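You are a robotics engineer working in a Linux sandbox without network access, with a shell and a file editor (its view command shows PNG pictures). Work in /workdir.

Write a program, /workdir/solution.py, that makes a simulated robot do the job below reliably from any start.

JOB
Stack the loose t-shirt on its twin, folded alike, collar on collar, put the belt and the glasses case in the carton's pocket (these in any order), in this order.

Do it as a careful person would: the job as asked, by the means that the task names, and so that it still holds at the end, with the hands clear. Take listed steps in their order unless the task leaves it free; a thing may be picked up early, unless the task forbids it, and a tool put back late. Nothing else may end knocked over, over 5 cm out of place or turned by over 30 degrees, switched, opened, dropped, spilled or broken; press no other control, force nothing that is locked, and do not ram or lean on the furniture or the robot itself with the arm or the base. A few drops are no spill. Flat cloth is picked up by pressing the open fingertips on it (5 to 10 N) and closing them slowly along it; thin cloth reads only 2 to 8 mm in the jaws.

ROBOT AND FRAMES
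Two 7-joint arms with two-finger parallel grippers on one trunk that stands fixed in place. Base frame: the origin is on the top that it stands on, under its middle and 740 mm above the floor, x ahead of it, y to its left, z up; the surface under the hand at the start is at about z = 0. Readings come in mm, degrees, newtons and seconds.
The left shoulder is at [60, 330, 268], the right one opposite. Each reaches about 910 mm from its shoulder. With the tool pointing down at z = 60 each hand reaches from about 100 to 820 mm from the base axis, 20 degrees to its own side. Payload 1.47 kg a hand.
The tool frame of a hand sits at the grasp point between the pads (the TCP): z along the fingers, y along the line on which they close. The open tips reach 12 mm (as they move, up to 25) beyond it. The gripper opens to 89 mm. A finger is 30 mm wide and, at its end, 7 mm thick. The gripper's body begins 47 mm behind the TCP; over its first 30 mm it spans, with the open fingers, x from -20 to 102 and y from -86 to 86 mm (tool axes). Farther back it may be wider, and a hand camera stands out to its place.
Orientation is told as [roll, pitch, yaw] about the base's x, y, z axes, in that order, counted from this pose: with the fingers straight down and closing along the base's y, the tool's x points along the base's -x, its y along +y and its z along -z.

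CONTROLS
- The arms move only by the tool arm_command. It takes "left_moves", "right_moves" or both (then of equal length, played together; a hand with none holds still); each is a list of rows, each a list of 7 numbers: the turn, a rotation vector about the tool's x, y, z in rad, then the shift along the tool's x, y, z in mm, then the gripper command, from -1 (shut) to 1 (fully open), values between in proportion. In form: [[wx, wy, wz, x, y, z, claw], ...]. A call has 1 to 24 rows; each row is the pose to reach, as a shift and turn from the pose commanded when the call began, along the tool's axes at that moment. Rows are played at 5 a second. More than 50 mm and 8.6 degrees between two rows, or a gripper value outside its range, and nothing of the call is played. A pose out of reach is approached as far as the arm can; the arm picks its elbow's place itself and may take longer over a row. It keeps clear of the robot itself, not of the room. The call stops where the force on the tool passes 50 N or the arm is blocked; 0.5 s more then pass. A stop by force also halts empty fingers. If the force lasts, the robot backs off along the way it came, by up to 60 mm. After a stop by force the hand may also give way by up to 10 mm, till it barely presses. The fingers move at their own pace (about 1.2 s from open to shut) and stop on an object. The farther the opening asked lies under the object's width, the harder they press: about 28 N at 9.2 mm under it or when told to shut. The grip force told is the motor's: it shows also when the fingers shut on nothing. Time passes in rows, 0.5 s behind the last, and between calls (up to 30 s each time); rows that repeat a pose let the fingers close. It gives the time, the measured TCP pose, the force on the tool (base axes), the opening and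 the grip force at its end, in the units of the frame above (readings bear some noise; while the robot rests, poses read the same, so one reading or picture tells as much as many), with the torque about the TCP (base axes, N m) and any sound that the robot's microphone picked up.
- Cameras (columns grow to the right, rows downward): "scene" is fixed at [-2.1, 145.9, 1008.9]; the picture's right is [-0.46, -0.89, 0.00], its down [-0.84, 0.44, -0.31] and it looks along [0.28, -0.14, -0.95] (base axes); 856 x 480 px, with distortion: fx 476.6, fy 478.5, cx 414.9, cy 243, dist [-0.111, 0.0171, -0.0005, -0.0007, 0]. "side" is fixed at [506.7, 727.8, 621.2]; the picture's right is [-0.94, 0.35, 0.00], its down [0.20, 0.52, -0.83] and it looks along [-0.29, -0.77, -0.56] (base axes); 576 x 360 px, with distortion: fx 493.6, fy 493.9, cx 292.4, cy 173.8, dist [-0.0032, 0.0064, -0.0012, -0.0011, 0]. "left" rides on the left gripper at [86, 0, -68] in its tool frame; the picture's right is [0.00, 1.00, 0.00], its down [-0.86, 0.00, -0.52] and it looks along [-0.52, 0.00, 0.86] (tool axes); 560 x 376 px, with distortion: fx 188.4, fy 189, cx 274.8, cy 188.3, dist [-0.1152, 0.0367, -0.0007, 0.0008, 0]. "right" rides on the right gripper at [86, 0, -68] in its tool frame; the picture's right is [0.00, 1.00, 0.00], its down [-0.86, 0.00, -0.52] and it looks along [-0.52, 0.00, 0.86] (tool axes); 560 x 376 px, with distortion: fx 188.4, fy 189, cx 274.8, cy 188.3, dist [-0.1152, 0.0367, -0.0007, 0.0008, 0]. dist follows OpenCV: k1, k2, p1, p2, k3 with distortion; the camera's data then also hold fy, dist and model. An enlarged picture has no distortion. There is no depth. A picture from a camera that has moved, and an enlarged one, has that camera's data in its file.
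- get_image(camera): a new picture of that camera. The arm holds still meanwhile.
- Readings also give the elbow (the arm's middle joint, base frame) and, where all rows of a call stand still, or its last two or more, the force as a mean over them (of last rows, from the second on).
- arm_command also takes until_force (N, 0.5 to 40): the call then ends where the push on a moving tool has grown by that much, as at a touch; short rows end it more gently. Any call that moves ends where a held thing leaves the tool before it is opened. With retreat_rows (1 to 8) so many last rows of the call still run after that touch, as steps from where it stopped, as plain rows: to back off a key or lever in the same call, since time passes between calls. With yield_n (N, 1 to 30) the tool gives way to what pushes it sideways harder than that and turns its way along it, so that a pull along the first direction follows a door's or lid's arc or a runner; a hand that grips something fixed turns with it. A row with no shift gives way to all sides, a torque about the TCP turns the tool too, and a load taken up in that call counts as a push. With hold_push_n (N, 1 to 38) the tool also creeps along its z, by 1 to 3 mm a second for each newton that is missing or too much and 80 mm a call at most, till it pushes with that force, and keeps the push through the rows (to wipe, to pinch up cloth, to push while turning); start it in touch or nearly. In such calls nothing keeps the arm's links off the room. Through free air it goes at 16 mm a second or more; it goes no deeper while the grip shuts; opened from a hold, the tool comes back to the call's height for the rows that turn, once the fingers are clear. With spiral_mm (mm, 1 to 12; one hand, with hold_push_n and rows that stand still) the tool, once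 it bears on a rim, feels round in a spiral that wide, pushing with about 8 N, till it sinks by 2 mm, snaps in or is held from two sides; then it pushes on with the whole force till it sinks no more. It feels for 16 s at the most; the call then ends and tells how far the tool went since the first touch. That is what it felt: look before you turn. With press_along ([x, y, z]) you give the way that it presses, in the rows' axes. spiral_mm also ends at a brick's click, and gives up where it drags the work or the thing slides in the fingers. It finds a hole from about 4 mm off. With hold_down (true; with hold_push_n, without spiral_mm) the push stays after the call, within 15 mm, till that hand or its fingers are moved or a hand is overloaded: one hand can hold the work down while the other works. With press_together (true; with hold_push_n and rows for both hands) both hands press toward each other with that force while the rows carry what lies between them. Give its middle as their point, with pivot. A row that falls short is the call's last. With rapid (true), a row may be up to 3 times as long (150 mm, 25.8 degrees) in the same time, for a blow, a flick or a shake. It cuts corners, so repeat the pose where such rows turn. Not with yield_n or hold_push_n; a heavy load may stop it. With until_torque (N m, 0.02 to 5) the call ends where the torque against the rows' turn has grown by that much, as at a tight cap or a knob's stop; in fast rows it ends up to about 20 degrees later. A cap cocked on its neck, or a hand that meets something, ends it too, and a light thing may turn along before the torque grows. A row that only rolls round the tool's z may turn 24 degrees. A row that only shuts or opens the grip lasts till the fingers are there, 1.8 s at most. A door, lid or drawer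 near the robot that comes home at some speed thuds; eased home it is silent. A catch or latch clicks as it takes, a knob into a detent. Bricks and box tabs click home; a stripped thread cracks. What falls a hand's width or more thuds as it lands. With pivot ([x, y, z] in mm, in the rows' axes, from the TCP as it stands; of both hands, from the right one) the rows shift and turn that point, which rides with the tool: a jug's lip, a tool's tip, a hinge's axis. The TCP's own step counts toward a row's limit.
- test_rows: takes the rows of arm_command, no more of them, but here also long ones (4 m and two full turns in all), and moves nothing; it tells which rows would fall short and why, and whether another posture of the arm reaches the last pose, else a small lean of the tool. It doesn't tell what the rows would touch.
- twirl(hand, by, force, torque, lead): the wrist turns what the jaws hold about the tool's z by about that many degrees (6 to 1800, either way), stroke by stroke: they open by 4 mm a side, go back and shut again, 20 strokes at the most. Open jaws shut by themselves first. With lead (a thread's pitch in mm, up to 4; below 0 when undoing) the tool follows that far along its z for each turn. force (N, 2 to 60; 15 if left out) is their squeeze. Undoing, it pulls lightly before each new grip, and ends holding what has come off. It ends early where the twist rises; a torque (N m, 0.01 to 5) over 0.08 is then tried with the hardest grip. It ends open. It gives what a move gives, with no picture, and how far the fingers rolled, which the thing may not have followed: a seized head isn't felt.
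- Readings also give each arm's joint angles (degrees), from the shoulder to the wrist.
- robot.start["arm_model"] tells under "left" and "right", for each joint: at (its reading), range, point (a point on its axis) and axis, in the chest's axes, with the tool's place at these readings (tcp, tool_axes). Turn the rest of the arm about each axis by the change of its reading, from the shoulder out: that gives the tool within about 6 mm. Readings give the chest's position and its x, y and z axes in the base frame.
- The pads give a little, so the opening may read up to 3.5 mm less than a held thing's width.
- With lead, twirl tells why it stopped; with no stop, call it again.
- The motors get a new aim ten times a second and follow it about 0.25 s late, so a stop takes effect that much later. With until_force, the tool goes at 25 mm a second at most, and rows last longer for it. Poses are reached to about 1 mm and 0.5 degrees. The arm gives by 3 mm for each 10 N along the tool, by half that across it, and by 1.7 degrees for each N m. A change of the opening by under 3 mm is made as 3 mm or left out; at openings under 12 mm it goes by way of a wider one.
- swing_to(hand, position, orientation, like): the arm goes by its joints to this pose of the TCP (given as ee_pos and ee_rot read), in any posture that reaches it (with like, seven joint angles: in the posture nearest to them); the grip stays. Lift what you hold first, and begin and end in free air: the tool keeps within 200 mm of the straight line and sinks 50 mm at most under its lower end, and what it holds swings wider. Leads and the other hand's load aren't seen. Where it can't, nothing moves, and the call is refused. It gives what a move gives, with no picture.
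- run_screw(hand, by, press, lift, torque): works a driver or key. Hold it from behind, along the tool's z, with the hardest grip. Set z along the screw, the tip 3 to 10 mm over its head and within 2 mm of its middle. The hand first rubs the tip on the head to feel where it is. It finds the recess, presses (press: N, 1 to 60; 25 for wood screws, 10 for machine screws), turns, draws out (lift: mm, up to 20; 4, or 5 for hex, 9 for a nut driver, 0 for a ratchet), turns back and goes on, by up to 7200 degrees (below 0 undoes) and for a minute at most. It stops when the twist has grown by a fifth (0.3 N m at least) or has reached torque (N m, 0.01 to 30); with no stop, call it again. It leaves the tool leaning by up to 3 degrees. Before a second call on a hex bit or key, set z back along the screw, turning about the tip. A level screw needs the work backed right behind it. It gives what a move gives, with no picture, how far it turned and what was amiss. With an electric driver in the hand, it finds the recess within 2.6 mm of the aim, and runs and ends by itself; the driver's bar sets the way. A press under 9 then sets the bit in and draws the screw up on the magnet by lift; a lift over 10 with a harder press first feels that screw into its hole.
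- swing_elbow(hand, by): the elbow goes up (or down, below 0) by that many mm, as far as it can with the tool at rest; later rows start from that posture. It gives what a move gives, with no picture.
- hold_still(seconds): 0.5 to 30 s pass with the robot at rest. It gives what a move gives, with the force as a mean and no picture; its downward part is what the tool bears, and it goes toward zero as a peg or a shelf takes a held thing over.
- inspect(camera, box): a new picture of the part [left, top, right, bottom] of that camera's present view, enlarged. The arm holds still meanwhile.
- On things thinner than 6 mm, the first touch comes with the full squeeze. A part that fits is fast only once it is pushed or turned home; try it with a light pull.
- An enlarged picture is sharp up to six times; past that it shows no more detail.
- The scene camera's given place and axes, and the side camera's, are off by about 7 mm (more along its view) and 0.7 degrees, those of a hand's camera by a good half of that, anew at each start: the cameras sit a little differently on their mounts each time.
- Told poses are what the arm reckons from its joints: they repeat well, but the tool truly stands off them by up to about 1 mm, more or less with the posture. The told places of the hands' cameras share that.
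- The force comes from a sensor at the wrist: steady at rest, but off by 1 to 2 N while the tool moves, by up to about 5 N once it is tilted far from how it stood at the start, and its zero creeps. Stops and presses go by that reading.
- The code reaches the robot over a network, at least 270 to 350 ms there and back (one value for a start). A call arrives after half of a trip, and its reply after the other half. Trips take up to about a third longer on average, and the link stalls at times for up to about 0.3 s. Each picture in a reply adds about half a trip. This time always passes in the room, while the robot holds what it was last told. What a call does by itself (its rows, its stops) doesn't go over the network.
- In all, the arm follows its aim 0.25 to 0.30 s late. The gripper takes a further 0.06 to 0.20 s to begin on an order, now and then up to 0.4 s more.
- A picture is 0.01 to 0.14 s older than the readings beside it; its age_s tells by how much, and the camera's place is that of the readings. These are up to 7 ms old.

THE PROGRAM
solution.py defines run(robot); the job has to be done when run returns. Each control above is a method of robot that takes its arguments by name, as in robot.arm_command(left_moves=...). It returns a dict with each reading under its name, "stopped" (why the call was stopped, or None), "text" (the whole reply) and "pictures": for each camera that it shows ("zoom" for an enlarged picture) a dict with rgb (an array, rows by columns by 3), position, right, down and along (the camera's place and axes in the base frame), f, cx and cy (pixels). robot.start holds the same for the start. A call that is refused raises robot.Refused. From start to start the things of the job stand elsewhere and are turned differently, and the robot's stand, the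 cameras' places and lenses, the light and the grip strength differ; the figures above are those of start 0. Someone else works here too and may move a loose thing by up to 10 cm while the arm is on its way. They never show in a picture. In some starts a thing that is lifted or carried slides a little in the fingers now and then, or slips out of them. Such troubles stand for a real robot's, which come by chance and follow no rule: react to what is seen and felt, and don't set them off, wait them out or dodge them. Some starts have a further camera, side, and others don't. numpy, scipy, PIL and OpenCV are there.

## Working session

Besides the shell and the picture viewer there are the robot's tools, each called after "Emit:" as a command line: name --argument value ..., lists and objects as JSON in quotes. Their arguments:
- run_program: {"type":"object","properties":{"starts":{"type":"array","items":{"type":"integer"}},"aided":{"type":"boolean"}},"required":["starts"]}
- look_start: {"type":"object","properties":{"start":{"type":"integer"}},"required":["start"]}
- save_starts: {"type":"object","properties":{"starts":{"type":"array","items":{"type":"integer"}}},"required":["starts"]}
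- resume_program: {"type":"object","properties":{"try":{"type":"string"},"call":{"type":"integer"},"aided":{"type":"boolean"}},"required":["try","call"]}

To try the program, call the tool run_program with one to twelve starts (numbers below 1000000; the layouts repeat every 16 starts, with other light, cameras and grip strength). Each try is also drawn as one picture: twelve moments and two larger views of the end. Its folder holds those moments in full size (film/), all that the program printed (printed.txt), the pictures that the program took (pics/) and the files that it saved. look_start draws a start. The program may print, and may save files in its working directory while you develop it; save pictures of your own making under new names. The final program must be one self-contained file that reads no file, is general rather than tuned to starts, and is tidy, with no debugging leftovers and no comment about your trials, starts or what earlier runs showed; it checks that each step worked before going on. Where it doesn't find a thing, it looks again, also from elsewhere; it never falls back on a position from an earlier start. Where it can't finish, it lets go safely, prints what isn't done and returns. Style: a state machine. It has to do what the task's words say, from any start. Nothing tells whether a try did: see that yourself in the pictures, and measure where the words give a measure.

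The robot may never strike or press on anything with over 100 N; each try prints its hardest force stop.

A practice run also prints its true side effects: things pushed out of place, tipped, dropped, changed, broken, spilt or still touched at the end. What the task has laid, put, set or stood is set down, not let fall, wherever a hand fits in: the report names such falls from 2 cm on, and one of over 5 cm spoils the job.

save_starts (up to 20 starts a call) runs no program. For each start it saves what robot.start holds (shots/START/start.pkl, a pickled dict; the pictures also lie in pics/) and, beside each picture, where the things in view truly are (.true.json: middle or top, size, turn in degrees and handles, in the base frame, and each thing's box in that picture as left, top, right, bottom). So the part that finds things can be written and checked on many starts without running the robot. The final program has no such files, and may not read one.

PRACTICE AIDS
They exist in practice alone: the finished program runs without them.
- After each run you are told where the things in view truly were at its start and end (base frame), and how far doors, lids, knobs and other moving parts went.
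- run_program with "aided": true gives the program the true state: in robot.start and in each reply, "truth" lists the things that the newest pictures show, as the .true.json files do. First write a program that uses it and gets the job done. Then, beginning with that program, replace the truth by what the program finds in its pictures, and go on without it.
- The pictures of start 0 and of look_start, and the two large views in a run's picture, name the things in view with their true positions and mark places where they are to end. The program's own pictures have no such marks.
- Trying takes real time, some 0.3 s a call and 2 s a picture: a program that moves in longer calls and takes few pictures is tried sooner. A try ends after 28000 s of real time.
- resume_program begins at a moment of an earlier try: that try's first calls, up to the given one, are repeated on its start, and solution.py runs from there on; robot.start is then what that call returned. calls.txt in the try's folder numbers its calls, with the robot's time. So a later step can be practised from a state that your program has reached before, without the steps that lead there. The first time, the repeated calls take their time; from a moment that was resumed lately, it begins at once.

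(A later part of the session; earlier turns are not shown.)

Emit:
run_program --starts '[220,221,222,223,209,216,219,208,211,215,213,218]' --aided true

```text
start 220: the program ran to its end; ended at 251 s after 101 calls; force stops 0; side effects: none; picture: runs/020_start220/film.png
truly, at the start (base frame, mm): yellow t-shirt middle [532.0, -78.0, 30.0], its own corners (two of the hem, then the upper outer ends) [[502.0, -101.0, 8.0], [529.0, -97.0, 1.0], [607.0, -148.0, 1.0], [482.0, 14.0, 1.0]], the middle of its top edge [568.0, -43.0, 1.0], 21% lying open; belt middle [89.0, 180.0, 13.0], turned -5.0 degrees; carton's pocket top [514.0, 114.0, 4.0], turned -90.0 degrees; glasses case middle [231.0, 212.0, 18.0], turned 170.0 degrees; folded yellow t-shirt middle [511.0, 276.0, 14.0], turned -90.0 degrees; returns carton middle [514.0, 233.0, 23.0], turned -90.0 degrees; scrap tray middle [378.0, 517.0, 20.0], turned -90.0 degrees
truly, at the end (base frame, mm): yellow t-shirt middle [534.0, 274.0, 38.0], its own corners (two of the hem, then the upper outer ends) [[646.0, 272.0, 33.0], [640.0, 224.0, 25.0], [523.0, 270.0, 34.0], [559.0, 356.0, 31.0]], the middle of its top edge [572.0, 279.0, 63.0], 25% lying open; belt middle [89.0, 180.0, 13.0], turned -5.0 degrees; carton's pocket top [514.0, 114.0, 4.0], turned -90.0 degrees; glasses case middle [231.0, 212.0, 18.0], turned 170.0 degrees; returns carton middle [514.0, 233.0, 23.0], turned -90.0 degrees; folded yellow t-shirt middle [512.0, 276.0, 14.0], turned -90.0 degrees; little bottle middle [324.0, -497.0, 39.0], turned -45.0 degrees; little bottle middle [456.0, -501.0, 39.0], turned -120.0 degrees; soap middle [390.0, -525.0, 28.0], turned -82.0 degrees; nail brush middle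 [324.0, -565.0, 35.0], turned -96.0 degrees; little bottle middle [456.0, -565.0, 39.0], turned -95.0 degrees; soap middle [390.0, -605.0, 28.0], turned -96.0 degrees; little bottle middle [456.0, -629.0, 39.0], turned -70.0 degrees; gift box middle [338.0, -565.0, 17.0], turned 0.0 degrees

start 221: the program ran to its end; ended at 267 s after 109 calls; force stops 0; side effects: none; picture: runs/020_start221/film.png
truly, at the start (base frame, mm): yellow t-shirt middle [459.0, -116.0, 30.0], its own corners (two of the hem, then the upper outer ends) [[425.0, -133.0, 8.0], [452.0, -135.0, 1.0], [519.0, -200.0, 1.0], [426.0, -17.0, 1.0]], the middle of its top edge [500.0, -89.0, 1.0], 21% lying open; belt middle [101.0, 72.0, 13.0], turned -163.0 degrees; carton's pocket top [421.0, 106.0, 4.0], turned -92.0 degrees; glasses case middle [88.0, 187.0, 18.0], turned -106.0 degrees; folded yellow t-shirt middle [424.0, 268.0, 14.0], turned -93.0 degrees; returns carton middle [425.0, 225.0, 23.0], turned -92.0 degrees; scrap tray middle [328.0, 517.0, 20.0], turned -90.0 degrees
truly, at the end (base frame, mm): yellow t-shirt middle [437.0, 271.0, 39.0], its own corners (two of the hem, then the upper outer ends) [[501.0, 286.0, 26.0], [483.0, 218.0, 30.0], [449.0, 249.0, 42.0], [496.0, 348.0, 42.0]], the middle of its top edge [542.0, 246.0, 24.0], 26% lying open; belt middle [101.0, 72.0, 13.0], turned -163.0 degrees; carton's pocket top [421.0, 106.0, 4.0], turned -92.0 degrees; glasses case middle [88.0, 187.0, 18.0], turned -106.0 degrees; returns carton middle [425.0, 225.0, 23.0], turned -92.0 degrees; folded yellow t-shirt middle [425.0, 268.0, 14.0], turned -93.0 degrees; little bottle middle [406.0, -501.0, 39.0], turned -120.0 degrees; soap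 middle [340.0, -525.0, 28.0], turned -82.0 degrees; little bottle middle [406.0, -565.0, 39.0], turned -95.0 degrees; little bottle middle [274.0, -497.0, 39.0], turned -45.0 degrees; nail brush middle [274.0, -565.0, 35.0], turned -96.0 degrees; soap middle [340.0, -605.0, 28.0], turned -96.0 degrees; little bottle middle [406.0, -629.0, 39.0], turned -70.0 degrees; gift box middle [288.0, -565.0, 17.0], turned 0.0 degrees

start 222: the program ran to its end; ended at 273 s after 112 calls; force stops 0; side effects: ret carton was pushed out of place; picture: runs/020_start222/film.png
truly, at the start (base frame, mm): yellow t-shirt middle [467.0, -48.0, 30.0], its own corners (two of the hem, then the upper outer ends) [[431.0, -60.0, 7.0], [459.0, -65.0, 1.0], [516.0, -138.0, 1.0], [449.0, 55.0, 1.0]], the middle of its top edge [512.0, -26.0, 1.0], 22% lying open; belt middle [172.0, 134.0, 13.0], turned -139.0 degrees; carton's pocket top [503.0, 161.0, 4.0], turned -86.0 degrees; glasses case middle [257.0, 268.0, 18.0], turned -42.0 degrees; folded yellow t-shirt middle [489.0, 322.0, 14.0], turned -86.0 degrees; returns carton middle [495.0, 279.0, 23.0], turned -86.0 degrees; scrap tray middle [378.0, 567.0, 20.0], turned -90.0 degrees; blue roller middle [398.0, 704.0, 40.0], turned -90.0 degrees
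truly, at the end (base frame, mm): yellow t-shirt middle [493.0, 268.0, 39.0], its own corners (two of the hem, then the upper outer ends) [[603.0, 287.0, 31.0], [602.0, 256.0, 37.0], [515.0, 215.0, 34.0], [510.0, 322.0, 33.0]], the middle of its top edge [532.0, 269.0, 61.0], 25% lying open; belt middle [172.0, 134.0, 13.0], turned -139.0 degrees; carton's pocket top [503.0, 109.0, 4.0], turned -86.0 degrees; glasses case middle [257.0, 268.0, 18.0], turned -42.0 degrees; returns carton middle [495.0, 228.0, 23.0], turned -86.0 degrees; folded yellow t-shirt middle [491.0, 270.0, 14.0], turned -87.0 degrees; little bottle middle [324.0, -447.0, 39.0], turned -45.0 degrees; soap middle [390.0, -475.0, 28.0], turned -82.0 degrees; nail brush middle [324.0, -515.0, 35.0], turned -96.0 degrees; little bottle middle [456.0, -451.0, 39.0], turned -120.0 degrees; little bottle middle [456.0, -515.0, 39.0], turned -95.0 degrees; soap middle [390.0, -555.0, 28.0], turned -96.0 degrees; little bottle middle [456.0, -579.0, 39.0], turned -70.0 degrees; gift box middle [338.0, -515.0, 17.0], turned 0.0 degrees

start 223: the program ran to its end; ended at 245 s after 100 calls; force stops 0; side effects: none; picture: runs/020_start223/film.png
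truly, at the start (base frame, mm): yellow t-shirt middle [487.0, -119.0, 30.0], its own corners (two of the hem, then the upper outer ends) [[456.0, -141.0, 8.0], [484.0, -138.0, 1.0], [561.0, -191.0, 1.0], [439.0, -27.0, 1.0]], the middle of its top edge [523.0, -85.0, 1.0], 21% lying open; belt middle [221.0, 90.0, 13.0], turned 105.0 degrees; carton's pocket top [431.0, 114.0, 4.0], turned -93.0 degrees; glasses case middle [89.0, 192.0, 18.0], turned 180.0 degrees; returns carton middle [437.0, 233.0, 23.0], turned -93.0 degrees; folded yellow t-shirt middle [437.0, 276.0, 14.0], turned -94.0 degrees
truly, at the end (base frame, mm): yellow t-shirt middle [460.0, 272.0, 37.0], its own corners (two of the hem, then the upper outer ends) [[562.0, 284.0, 6.0], [573.0, 224.0, 6.0], [441.0, 239.0, 33.0], [455.0, 310.0, 34.0]], the middle of its top edge [514.0, 266.0, 60.0], 26% lying open; belt middle [221.0, 90.0, 13.0], turned 105.0 degrees; carton's pocket top [431.0, 114.0, 4.0], turned -93.0 degrees; glasses case middle [89.0, 192.0, 18.0], turned 180.0 degrees; returns carton middle [437.0, 233.0, 23.0], turned -93.0 degrees; folded yellow t-shirt middle [437.0, 276.0, 14.0], turned -94.0 degrees; little bottle middle [324.0, -497.0, 39.0], turned -45.0 degrees; little bottle middle [456.0, -501.0, 39.0], turned -120.0 degrees; soap middle [390.0, -525.0, 28.0], turned -82.0 degrees; nail brush middle [324.0, -565.0, 35.0], turned -96.0 degrees; little bottle middle [456.0, -565.0, 39.0], turned -95.0 degrees; soap middle [390.0, -605.0, 28.0], turned -96.0 degrees; little bottle middle [456.0, -629.0, 39.0], turned -70.0 degrees; gift box middle [338.0, -565.0, 17.0], turned 0.0 degrees; scrap tray middle [378.0, 517.0, 20.0], turned -90.0 degrees

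start 209: the program ran to its end; ended at 271 s after 112 calls; force stops 0; side effects: ret carton was pushed out of place; picture: runs/020_start209/film.png
truly, at the start (base frame, mm): yellow t-shirt middle [431.0, 84.0, 30.0], its own corners (two of the hem, then the upper outer ends) [[404.0, 58.0, 8.0], [431.0, 65.0, 1.0], [514.0, 23.0, 1.0], [371.0, 170.0, 1.0]], the middle of its top edge [463.0, 123.0, 1.0], 22% lying open; belt middle [192.0, 356.0, 13.0], turned -164.0 degrees; carton's pocket top [463.0, 307.0, 4.0], turned -92.0 degrees; glasses case middle [209.0, 522.0, 18.0], turned 22.0 degrees; thumb nut middle [311.0, 985.0, 70.0], turned -90.0 degrees; scrap tray middle [378.0, 717.0, 20.0], turned -90.0 degrees; guide bar middle [311.0, 985.0, 54.0], turned -90.0 degrees
truly, at the end (base frame, mm): yellow t-shirt middle [475.0, 312.0, 37.0], its own corners (two of the hem, then the upper outer ends) [[577.0, 339.0, 26.0], [594.0, 293.0, 37.0], [455.0, 305.0, 37.0], [481.0, 365.0, 33.0]], the middle of its top edge [566.0, 322.0, 49.0], 27% lying open; belt middle [192.0, 356.0, 13.0], turned -164.0 degrees; carton's pocket top [463.0, 152.0, 4.0], turned -92.0 degrees; glasses case middle [209.0, 522.0, 18.0], turned 22.0 degrees; returns carton middle [467.0, 271.0, 23.0], turned -92.0 degrees; folded yellow t-shirt middle [466.0, 314.0, 14.0], turned -92.0 degrees; little bottle middle [456.0, -429.0, 39.0], turned -70.0 degrees; soap middle [390.0, -405.0, 28.0], turned -96.0 degrees; nail brush middle [324.0, -365.0, 35.0], turned -96.0 degrees; little bottle middle [456.0, -365.0, 39.0], turned -95.0 degrees; soap middle [390.0, -325.0, 28.0], turned -82.0 degrees; little bottle middle [324.0, -297.0, 39.0], turned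 -45.0 degrees; little bottle middle [456.0, -301.0, 39.0], turned -120.0 degrees; gift box middle [338.0, -365.0, 17.0], turned 0.0 degrees; pink towel middle [339.0, -646.0, 4.0], its own corners [[188.0, -502.0, 3.0], [196.0, -780.0, 7.0], [487.0, -793.0, 3.0], [487.0, -497.0, 3.0]], 97% lying open

start 216: the program ran to its end; ended at 294 s after 119 calls; force stops 0; side effects: ret carton was pushed out of place; picture: runs/020_start216/film.png
truly, at the start (base frame, mm): yellow t-shirt middle [521.0, 205.0, 30.0], its own corners (two of the hem, then the upper outer ends) [[494.0, 179.0, 8.0], [521.0, 186.0, 1.0], [604.0, 144.0, 1.0], [461.0, 290.0, 1.0]], the middle of its top edge [553.0, 244.0, 1.0], 21% lying open; belt middle [141.0, 600.0, 13.0], turned 0.0 degrees; carton's pocket top [424.0, 409.0, 4.0], turned -91.0 degrees; glasses case middle [180.0, 440.0, 18.0], turned -99.0 degrees; little bottle middle [324.0, -197.0, 39.0], turned -45.0 degrees; little bottle middle [456.0, -201.0, 39.0], turned -120.0 degrees; soap middle [390.0, -225.0, 28.0], turned -82.0 degrees
truly, at the end (base frame, mm): yellow t-shirt middle [462.0, 334.0, 37.0], its own corners (two of the hem, then the upper outer ends) [[547.0, 364.0, 39.0], [548.0, 309.0, 33.0], [482.0, 351.0, 29.0], [444.0, 421.0, 43.0]], the middle of its top edge [571.0, 361.0, 47.0], 26% lying open; belt middle [141.0, 600.0, 13.0], turned 0.0 degrees; carton's pocket top [423.0, 182.0, 4.0], turned -90.0 degrees; glasses case middle [180.0, 440.0, 18.0], turned -99.0 degrees; returns carton middle [424.0, 301.0, 23.0], turned -90.0 degrees; folded yellow t-shirt middle [423.0, 345.0, 14.0], turned -91.0 degrees; little bottle middle [456.0, -329.0, 39.0], turned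 -70.0 degrees; pink towel middle [338.0, -546.0, 4.0], its own corners [[188.0, -402.0, 3.0], [196.0, -680.0, 7.0], [487.0, -693.0, 3.0], [487.0, -397.0, 3.0]], 97% lying open; soap middle [390.0, -305.0, 28.0], turned -96.0 degrees; nail brush middle [324.0, -265.0, 35.0], turned -96.0 degrees; little bottle middle [456.0, -265.0, 39.0], turned -95.0 degrees; soap middle [390.0, -225.0, 28.0], turned -82.0 degrees; gift box middle [338.0, -265.0, 17.0], turned 0.0 degrees; little bottle middle [324.0, -197.0, 39.0], turned -45.0 degrees; little bottle middle [456.0, -201.0, 39.0], turned -120.0 degrees

start 219: the program ran to its end; ended at 265 s after 111 calls; force stops 0; side effects: ret carton was pushed out of place; picture: runs/020_start219/film.png
truly, at the start (base frame, mm): yellow t-shirt middle [429.0, 187.0, 30.0], its own corners (two of the hem, then the upper outer ends) [[392.0, 180.0, 7.0], [418.0, 172.0, 1.0], [465.0, 91.0, 1.0], [425.0, 291.0, 1.0]], the middle of its top edge [476.0, 203.0, 1.0], 21% lying open; belt middle [177.0, 378.0, 13.0], turned -170.0 degrees; carton's pocket top [420.0, 417.0, 4.0], turned -89.0 degrees; glasses case middle [78.0, 536.0, 18.0], turned -162.0 degrees; little bottle middle [324.0, -197.0, 39.0], turned -45.0 degrees; little bottle middle [456.0, -201.0, 39.0], turned -120.0 degrees; soap middle [390.0, -225.0, 28.0], turned -82.0 degrees
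truly, at the end (base frame, mm): yellow t-shirt middle [417.0, 346.0, 38.0], its own corners (two of the hem, then the upper outer ends) [[532.0, 376.0, 45.0], [532.0, 320.0, 43.0], [410.0, 350.0, 46.0], [401.0, 413.0, 36.0]], the middle of its top edge [481.0, 357.0, 63.0], 25% lying open; belt middle [177.0, 378.0, 13.0], turned -170.0 degrees; carton's pocket top [419.0, 185.0, 4.0], turned -89.0 degrees; glasses case middle [78.0, 536.0, 18.0], turned -162.0 degrees; returns carton middle [416.0, 304.0, 23.0], turned -89.0 degrees; folded yellow t-shirt middle [414.0, 347.0, 14.0], turned -89.0 degrees; little bottle middle [456.0, -329.0, 39.0], turned -70.0 degrees; pink towel middle [339.0, -546.0, 4.0], its own corners [[188.0, -402.0, 3.0], [196.0, -680.0, 7.0], [487.0, -693.0, 3.0], [487.0, -397.0, 3.0]], 97% lying open; soap middle [390.0, -305.0, 28.0], turned -96.0 degrees; nail brush middle [324.0, -265.0, 35.0], turned -96.0 degrees; little bottle middle [456.0, -265.0, 39.0], turned -95.0 degrees; soap middle [390.0, -225.0, 28.0], turned -82.0 degrees; gift box middle [338.0, -265.0, 17.0], turned 0.0 degrees; little bottle middle [324.0, -197.0, 39.0], turned -45.0 degrees; little bottle middle [456.0, -201.0, 39.0], turned -120.0 degrees

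start 208: the program ran to its end; ended at 241 s after 100 calls; force stops 0; side effects: none; picture: runs/020_start208/film.png
truly, at the start (base frame, mm): yellow t-shirt middle [536.0, -81.0, 30.0], its own corners (two of the hem, then the upper outer ends) [[505.0, -103.0, 7.0], [533.0, -100.0, 1.0], [609.0, -153.0, 1.0], [488.0, 11.0, 1.0]], the middle of its top edge [573.0, -47.0, 1.0], 21% lying open; belt middle [129.0, 42.0, 13.0], turned -114.0 degrees; carton's pocket top [446.0, 108.0, 4.0], turned -88.0 degrees; glasses case middle [225.0, 121.0, 18.0], turned 17.0 degrees; returns carton middle [441.0, 227.0, 23.0], turned -88.0 degrees; folded yellow t-shirt middle [437.0, 269.0, 14.0], turned -88.0 degrees
truly, at the end (base frame, mm): yellow t-shirt middle [461.0, 270.0, 38.0], its own corners (two of the hem, then the upper outer ends) [[557.0, 288.0, 18.0], [566.0, 244.0, 12.0], [408.0, 179.0, 39.0], [479.0, 308.0, 34.0]], the middle of its top edge [546.0, 272.0, 54.0], 25% lying open; belt middle [129.0, 42.0, 13.0], turned -114.0 degrees; carton's pocket top [446.0, 108.0, 4.0], turned -88.0 degrees; glasses case middle [225.0, 121.0, 18.0], turned 17.0 degrees; returns carton middle [441.0, 227.0, 23.0], turned -88.0 degrees; folded yellow t-shirt middle [438.0, 269.0, 14.0], turned -88.0 degrees; little bottle middle [324.0, -497.0, 39.0], turned -45.0 degrees; little bottle middle [456.0, -501.0, 39.0], turned -120.0 degrees; soap middle [390.0, -525.0, 28.0], turned -82.0 degrees; nail brush middle [324.0, -565.0, 35.0], turned -96.0 degrees; little bottle middle [456.0, -565.0, 39.0], turned -95.0 degrees; soap middle [390.0, -605.0, 28.0], turned -96.0 degrees; little bottle middle [456.0, -629.0, 39.0], turned -70.0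 degrees; gift box middle [338.0, -565.0, 17.0], turned 0.0 degrees

start 211: the program ran to its end; ended at 245 s after 103 calls; force stops 0; side effects: none; picture: runs/020_start211/film.png
truly, at the start (base frame, mm): yellow t-shirt middle [456.0, -105.0, 30.0], its own corners (two of the hem, then the upper outer ends) [[419.0, -113.0, 7.0], [446.0, -121.0, 1.0], [495.0, -200.0, 1.0], [448.0, -1.0, 1.0]], the middle of its top edge [503.0, -88.0, 1.0], 21% lying open; belt middle [217.0, 68.0, 13.0], turned 11.0 degrees; carton's pocket top [457.0, 116.0, 4.0], turned -91.0 degrees; glasses case middle [80.0, 150.0, 18.0], turned -31.0 degrees; folded yellow t-shirt middle [458.0, 277.0, 14.0], turned -92.0 degrees; returns carton middle [460.0, 235.0, 23.0], turned -91.0 degrees; scrap tray middle [328.0, 517.0, 20.0], turned -90.0 degrees
truly, at the end (base frame, mm): yellow t-shirt middle [477.0, 278.0, 38.0], its own corners (two of the hem, then the upper outer ends) [[560.0, 277.0, 26.0], [587.0, 251.0, 21.0], [463.0, 235.0, 37.0], [472.0, 337.0, 34.0]], the middle of its top edge [514.0, 287.0, 66.0], 23% lying open; belt middle [217.0, 68.0, 13.0], turned 11.0 degrees; carton's pocket top [457.0, 116.0, 4.0], turned -91.0 degrees; glasses case middle [80.0, 150.0, 18.0], turned -31.0 degrees; returns carton middle [460.0, 235.0, 23.0], turned -91.0 degrees; folded yellow t-shirt middle [459.0, 277.0, 14.0], turned -92.0 degrees; little bottle middle [406.0, -501.0, 39.0], turned -120.0 degrees; soap middle [340.0, -525.0, 28.0], turned -82.0 degrees; little bottle middle [406.0, -565.0, 39.0], turned -95.0 degrees; little bottle middle [274.0, -497.0, 39.0], turned -45.0 degrees; nail brush middle [274.0, -565.0, 35.0], turned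 -96.0 degrees; soap middle [340.0, -605.0, 28.0], turned -96.0 degrees; little bottle middle [406.0, -629.0, 39.0], turned -70.0 degrees; gift box middle [288.0, -565.0, 17.0], turned 0.0 degrees

start 215: the program ran to its end; ended at 269 s after 108 calls; force stops 0; side effects: none; picture: runs/020_start215/film.png
truly, at the start (base frame, mm): yellow t-shirt middle [506.0, -123.0, 30.0], its own corners (two of the hem, then the upper outer ends) [[470.0, -133.0, 8.0], [496.0, -139.0, 1.0], [550.0, -216.0, 1.0], [494.0, -19.0, 1.0]], the middle of its top edge [552.0, -104.0, 1.0], 22% lying open; belt middle [176.0, 89.0, 13.0], turned 110.0 degrees; carton's pocket top [507.0, 114.0, 4.0], turned -86.0 degrees; glasses case middle [225.0, 294.0, 18.0], turned 164.0 degrees; folded yellow t-shirt middle [494.0, 275.0, 14.0], turned -87.0 degrees; returns carton middle [500.0, 233.0, 23.0], turned -86.0 degrees; scrap tray middle [378.0, 517.0, 20.0], turned -90.0 degrees
truly, at the end (base frame, mm): yellow t-shirt middle [505.0, 280.0, 38.0], its own corners (two of the hem, then the upper outer ends) [[563.0, 320.0, 32.0], [575.0, 231.0, 26.0], [518.0, 290.0, 34.0], [493.0, 330.0, 34.0]], the middle of its top edge [607.0, 298.0, 25.0], 27% lying open; belt middle [176.0, 89.0, 13.0], turned 110.0 degrees; carton's pocket top [507.0, 114.0, 4.0], turned -86.0 degrees; glasses case middle [225.0, 294.0, 18.0], turned 164.0 degrees; returns carton middle [500.0, 233.0, 23.0], turned -86.0 degrees; folded yellow t-shirt middle [495.0, 275.0, 14.0], turned -87.0 degrees; little bottle middle [324.0, -497.0, 39.0], turned -45.0 degrees; little bottle middle [456.0, -501.0, 39.0], turned -120.0 degrees; soap middle [390.0, -525.0, 28.0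], turned -82.0 degrees; nail brush middle [324.0, -565.0, 35.0], turned -96.0 degrees; little bottle middle [456.0, -565.0, 39.0], turned -95.0 degrees; soap middle [390.0, -605.0, 28.0], turned -96.0 degrees; little bottle middle [456.0, -629.0, 39.0], turned -70.0 degrees; gift box middle [338.0, -565.0, 17.0], turned 0.0 degrees

start 213: the program ran to its end; ended at 247 s after 100 calls; force stops 0; side effects: none; picture: runs/020_start213/film.png
truly, at the start (base frame, mm): yellow t-shirt middle [488.0, -113.0, 30.0], its own corners (two of the hem, then the upper outer ends) [[454.0, -129.0, 7.0], [481.0, -131.0, 1.0], [545.0, -199.0, 1.0], [461.0, -13.0, 1.0]], the middle of its top edge [531.0, -88.0, 1.0], 21% lying open; belt middle [227.0, 73.0, 13.0], turned -96.0 degrees; carton's pocket top [431.0, 110.0, 4.0], turned -92.0 degrees; glasses case middle [173.0, 235.0, 18.0], turned 42.0 degrees; returns carton middle [436.0, 229.0, 23.0], turned -92.0 degrees; folded yellow t-shirt middle [435.0, 272.0, 14.0], turned -93.0 degrees
truly, at the end (base frame, mm): yellow t-shirt middle [445.0, 259.0, 36.0], its own corners (two of the hem, then the upper outer ends) [[557.0, 266.0, 31.0], [558.0, 193.0, 32.0], [444.0, 226.0, 32.0], [483.0, 332.0, 36.0]], the middle of its top edge [494.0, 259.0, 52.0], 26% lying open; belt middle [227.0, 73.0, 13.0], turned -96.0 degrees; carton's pocket top [431.0, 110.0, 4.0], turned -92.0 degrees; glasses case middle [173.0, 235.0, 18.0], turned 42.0 degrees; returns carton middle [436.0, 229.0, 23.0], turned -92.0 degrees; folded yellow t-shirt middle [435.0, 272.0, 14.0], turned -93.0 degrees; little bottle middle [324.0, -497.0, 39.0], turned -45.0 degrees; little bottle middle [456.0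, -501.0, 39.0], turned -120.0 degrees; soap middle [390.0, -525.0, 28.0], turned -82.0 degrees; nail brush middle [324.0, -565.0, 35.0], turned -96.0 degrees; little bottle middle [456.0, -565.0, 39.0], turned -95.0 degrees; soap middle [390.0, -605.0, 28.0], turned -96.0 degrees; little bottle middle [456.0, -629.0, 39.0], turned -70.0 degrees; gift box middle [338.0, -565.0, 17.0], turned 0.0 degrees; scrap tray middle [378.0, 517.0, 20.0], turned -90.0 degrees

start 218: the program ran to its end; ended at 251 s after 102 calls; force stops 0; side effects: none; picture: runs/020_start218/film.png
truly, at the start (base frame, mm): yellow t-shirt middle [489.0, -102.0, 30.0], its own corners (two of the hem, then the upper outer ends) [[460.0, -126.0, 8.0], [487.0, -121.0, 1.0], [567.0, -170.0, 1.0], [436.0, -13.0, 1.0]], the middle of its top edge [524.0, -66.0, 1.0], 21% lying open; belt middle [158.0, 17.0, 13.0], turned 46.0 degrees; carton's pocket top [412.0, 118.0, 4.0], turned -89.0 degrees; glasses case middle [89.0, 174.0, 18.0], turned 16.0 degrees; folded yellow t-shirt middle [407.0, 280.0, 14.0], turned -90.0 degrees; returns carton middle [410.0, 237.0, 23.0], turned -89.0 degrees; scrap tray middle [378.0, 517.0, 20.0], turned -90.0 degrees
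truly, at the end (base frame, mm): yellow t-shirt middle [415.0, 271.0, 36.0], its own corners (two of the hem, then the upper outer ends) [[527.0, 300.0, 30.0], [544.0, 188.0, 23.0], [377.0, 261.0, 32.0], [427.0, 347.0, 32.0]], the middle of its top edge [502.0, 277.0, 57.0], 29% lying open; belt middle [158.0, 17.0, 13.0], turned 46.0 degrees; carton's pocket top [412.0, 118.0, 4.0], turned -89.0 degrees; glasses case middle [89.0, 174.0, 18.0], turned 16.0 degrees; returns carton middle [410.0, 237.0, 23.0], turned -89.0 degrees; folded yellow t-shirt middle [407.0, 280.0, 14.0], turned -90.0 degrees; little bottle middle [324.0, -497.0, 39.0], turned -45.0 degrees; little bottle middle [456.0, -501.0, 39.0], turned -120.0 degrees; soap middle [390.0, -525.0, 28.0], turned -82.0 degrees; nail brush middle [324.0, -565.0, 35.0], turned -96.0 degrees; little bottle middle [456.0, -565.0, 39.0], turned -95.0 degrees; soap middle [390.0, -605.0, 28.0], turned -96.0 degrees; little bottle middle [456.0, -629.0, 39.0], turned -70.0 degrees; gift box middle [338.0, -565.0, 17.0], turned 0.0 degrees; scrap tray middle [378.0, 517.0, 20.0], turned -90.0 degrees
```

```bash
cd /workdir && ls runs | tail -30 && cat dev/var.py && wc -l dev/*.py
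```

```text
018_start186
018_start187
018_start188
018_start189
018_start190
018_start191
019_start192
019_start193
019_start195
019_start197
019_start199
019_start200
019_start202
019_start203
019_start204
019_start205
019_start206
019_start207
020_start208
020_start209
020_start211
020_start213
020_start215
020_start216
020_start218
020_start219
020_start220
020_start221
020_start222
020_start223
STARTS=[220,221,222,223,209,216,219,208,211,215,213,218]
def VARIANT(n):
    v=STARTS.index(n) if n in STARTS else 0
    flap=[dict(zlean=0.2,lift=40),dict(zlean=0.08,lift=40),dict(zlean=0.2,lift=0,wider=0,back=28)][v%3]
    rest=[dict(direct=1,snap=1),dict(),dict(direct=1,snap=1,touch=85,slean=25),dict(direct=1,snap=1,hmargin=8,hop=36)][v%4]
    return dict(flap,**rest,stop=1)
   310 dev/core.py
   289 dev/core_014.py
   289 dev/core_018.py
    37 dev/dbg.py
    45 dev/dbg2.py
    19 dev/e1.py
   119 dev/e10.py
    33 dev/e11.py
    14 dev/e2.py
    31 dev/e3.py
    32 dev/e4.py
    45 dev/e5.py
    26 dev/e6.py
    12 dev/e7.py
    93 dev/e8.py
    99 dev/e9.py
    55 dev/exp.py
    30 dev/ik.py
   667 dev/job.py
   541 dev/job_014.py
   612 dev/job_018.py
   200 dev/lib.py
    97 dev/lib0.py
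    40 dev/mock.py
    62 dev/mock2.py
    20 dev/mos.py
    11 dev/raw.py
   121 dev/see.py
    17 dev/sheet.py
     9 dev/tops.py
     6 dev/var.py
    23 dev/vis.py
  4004 total
```

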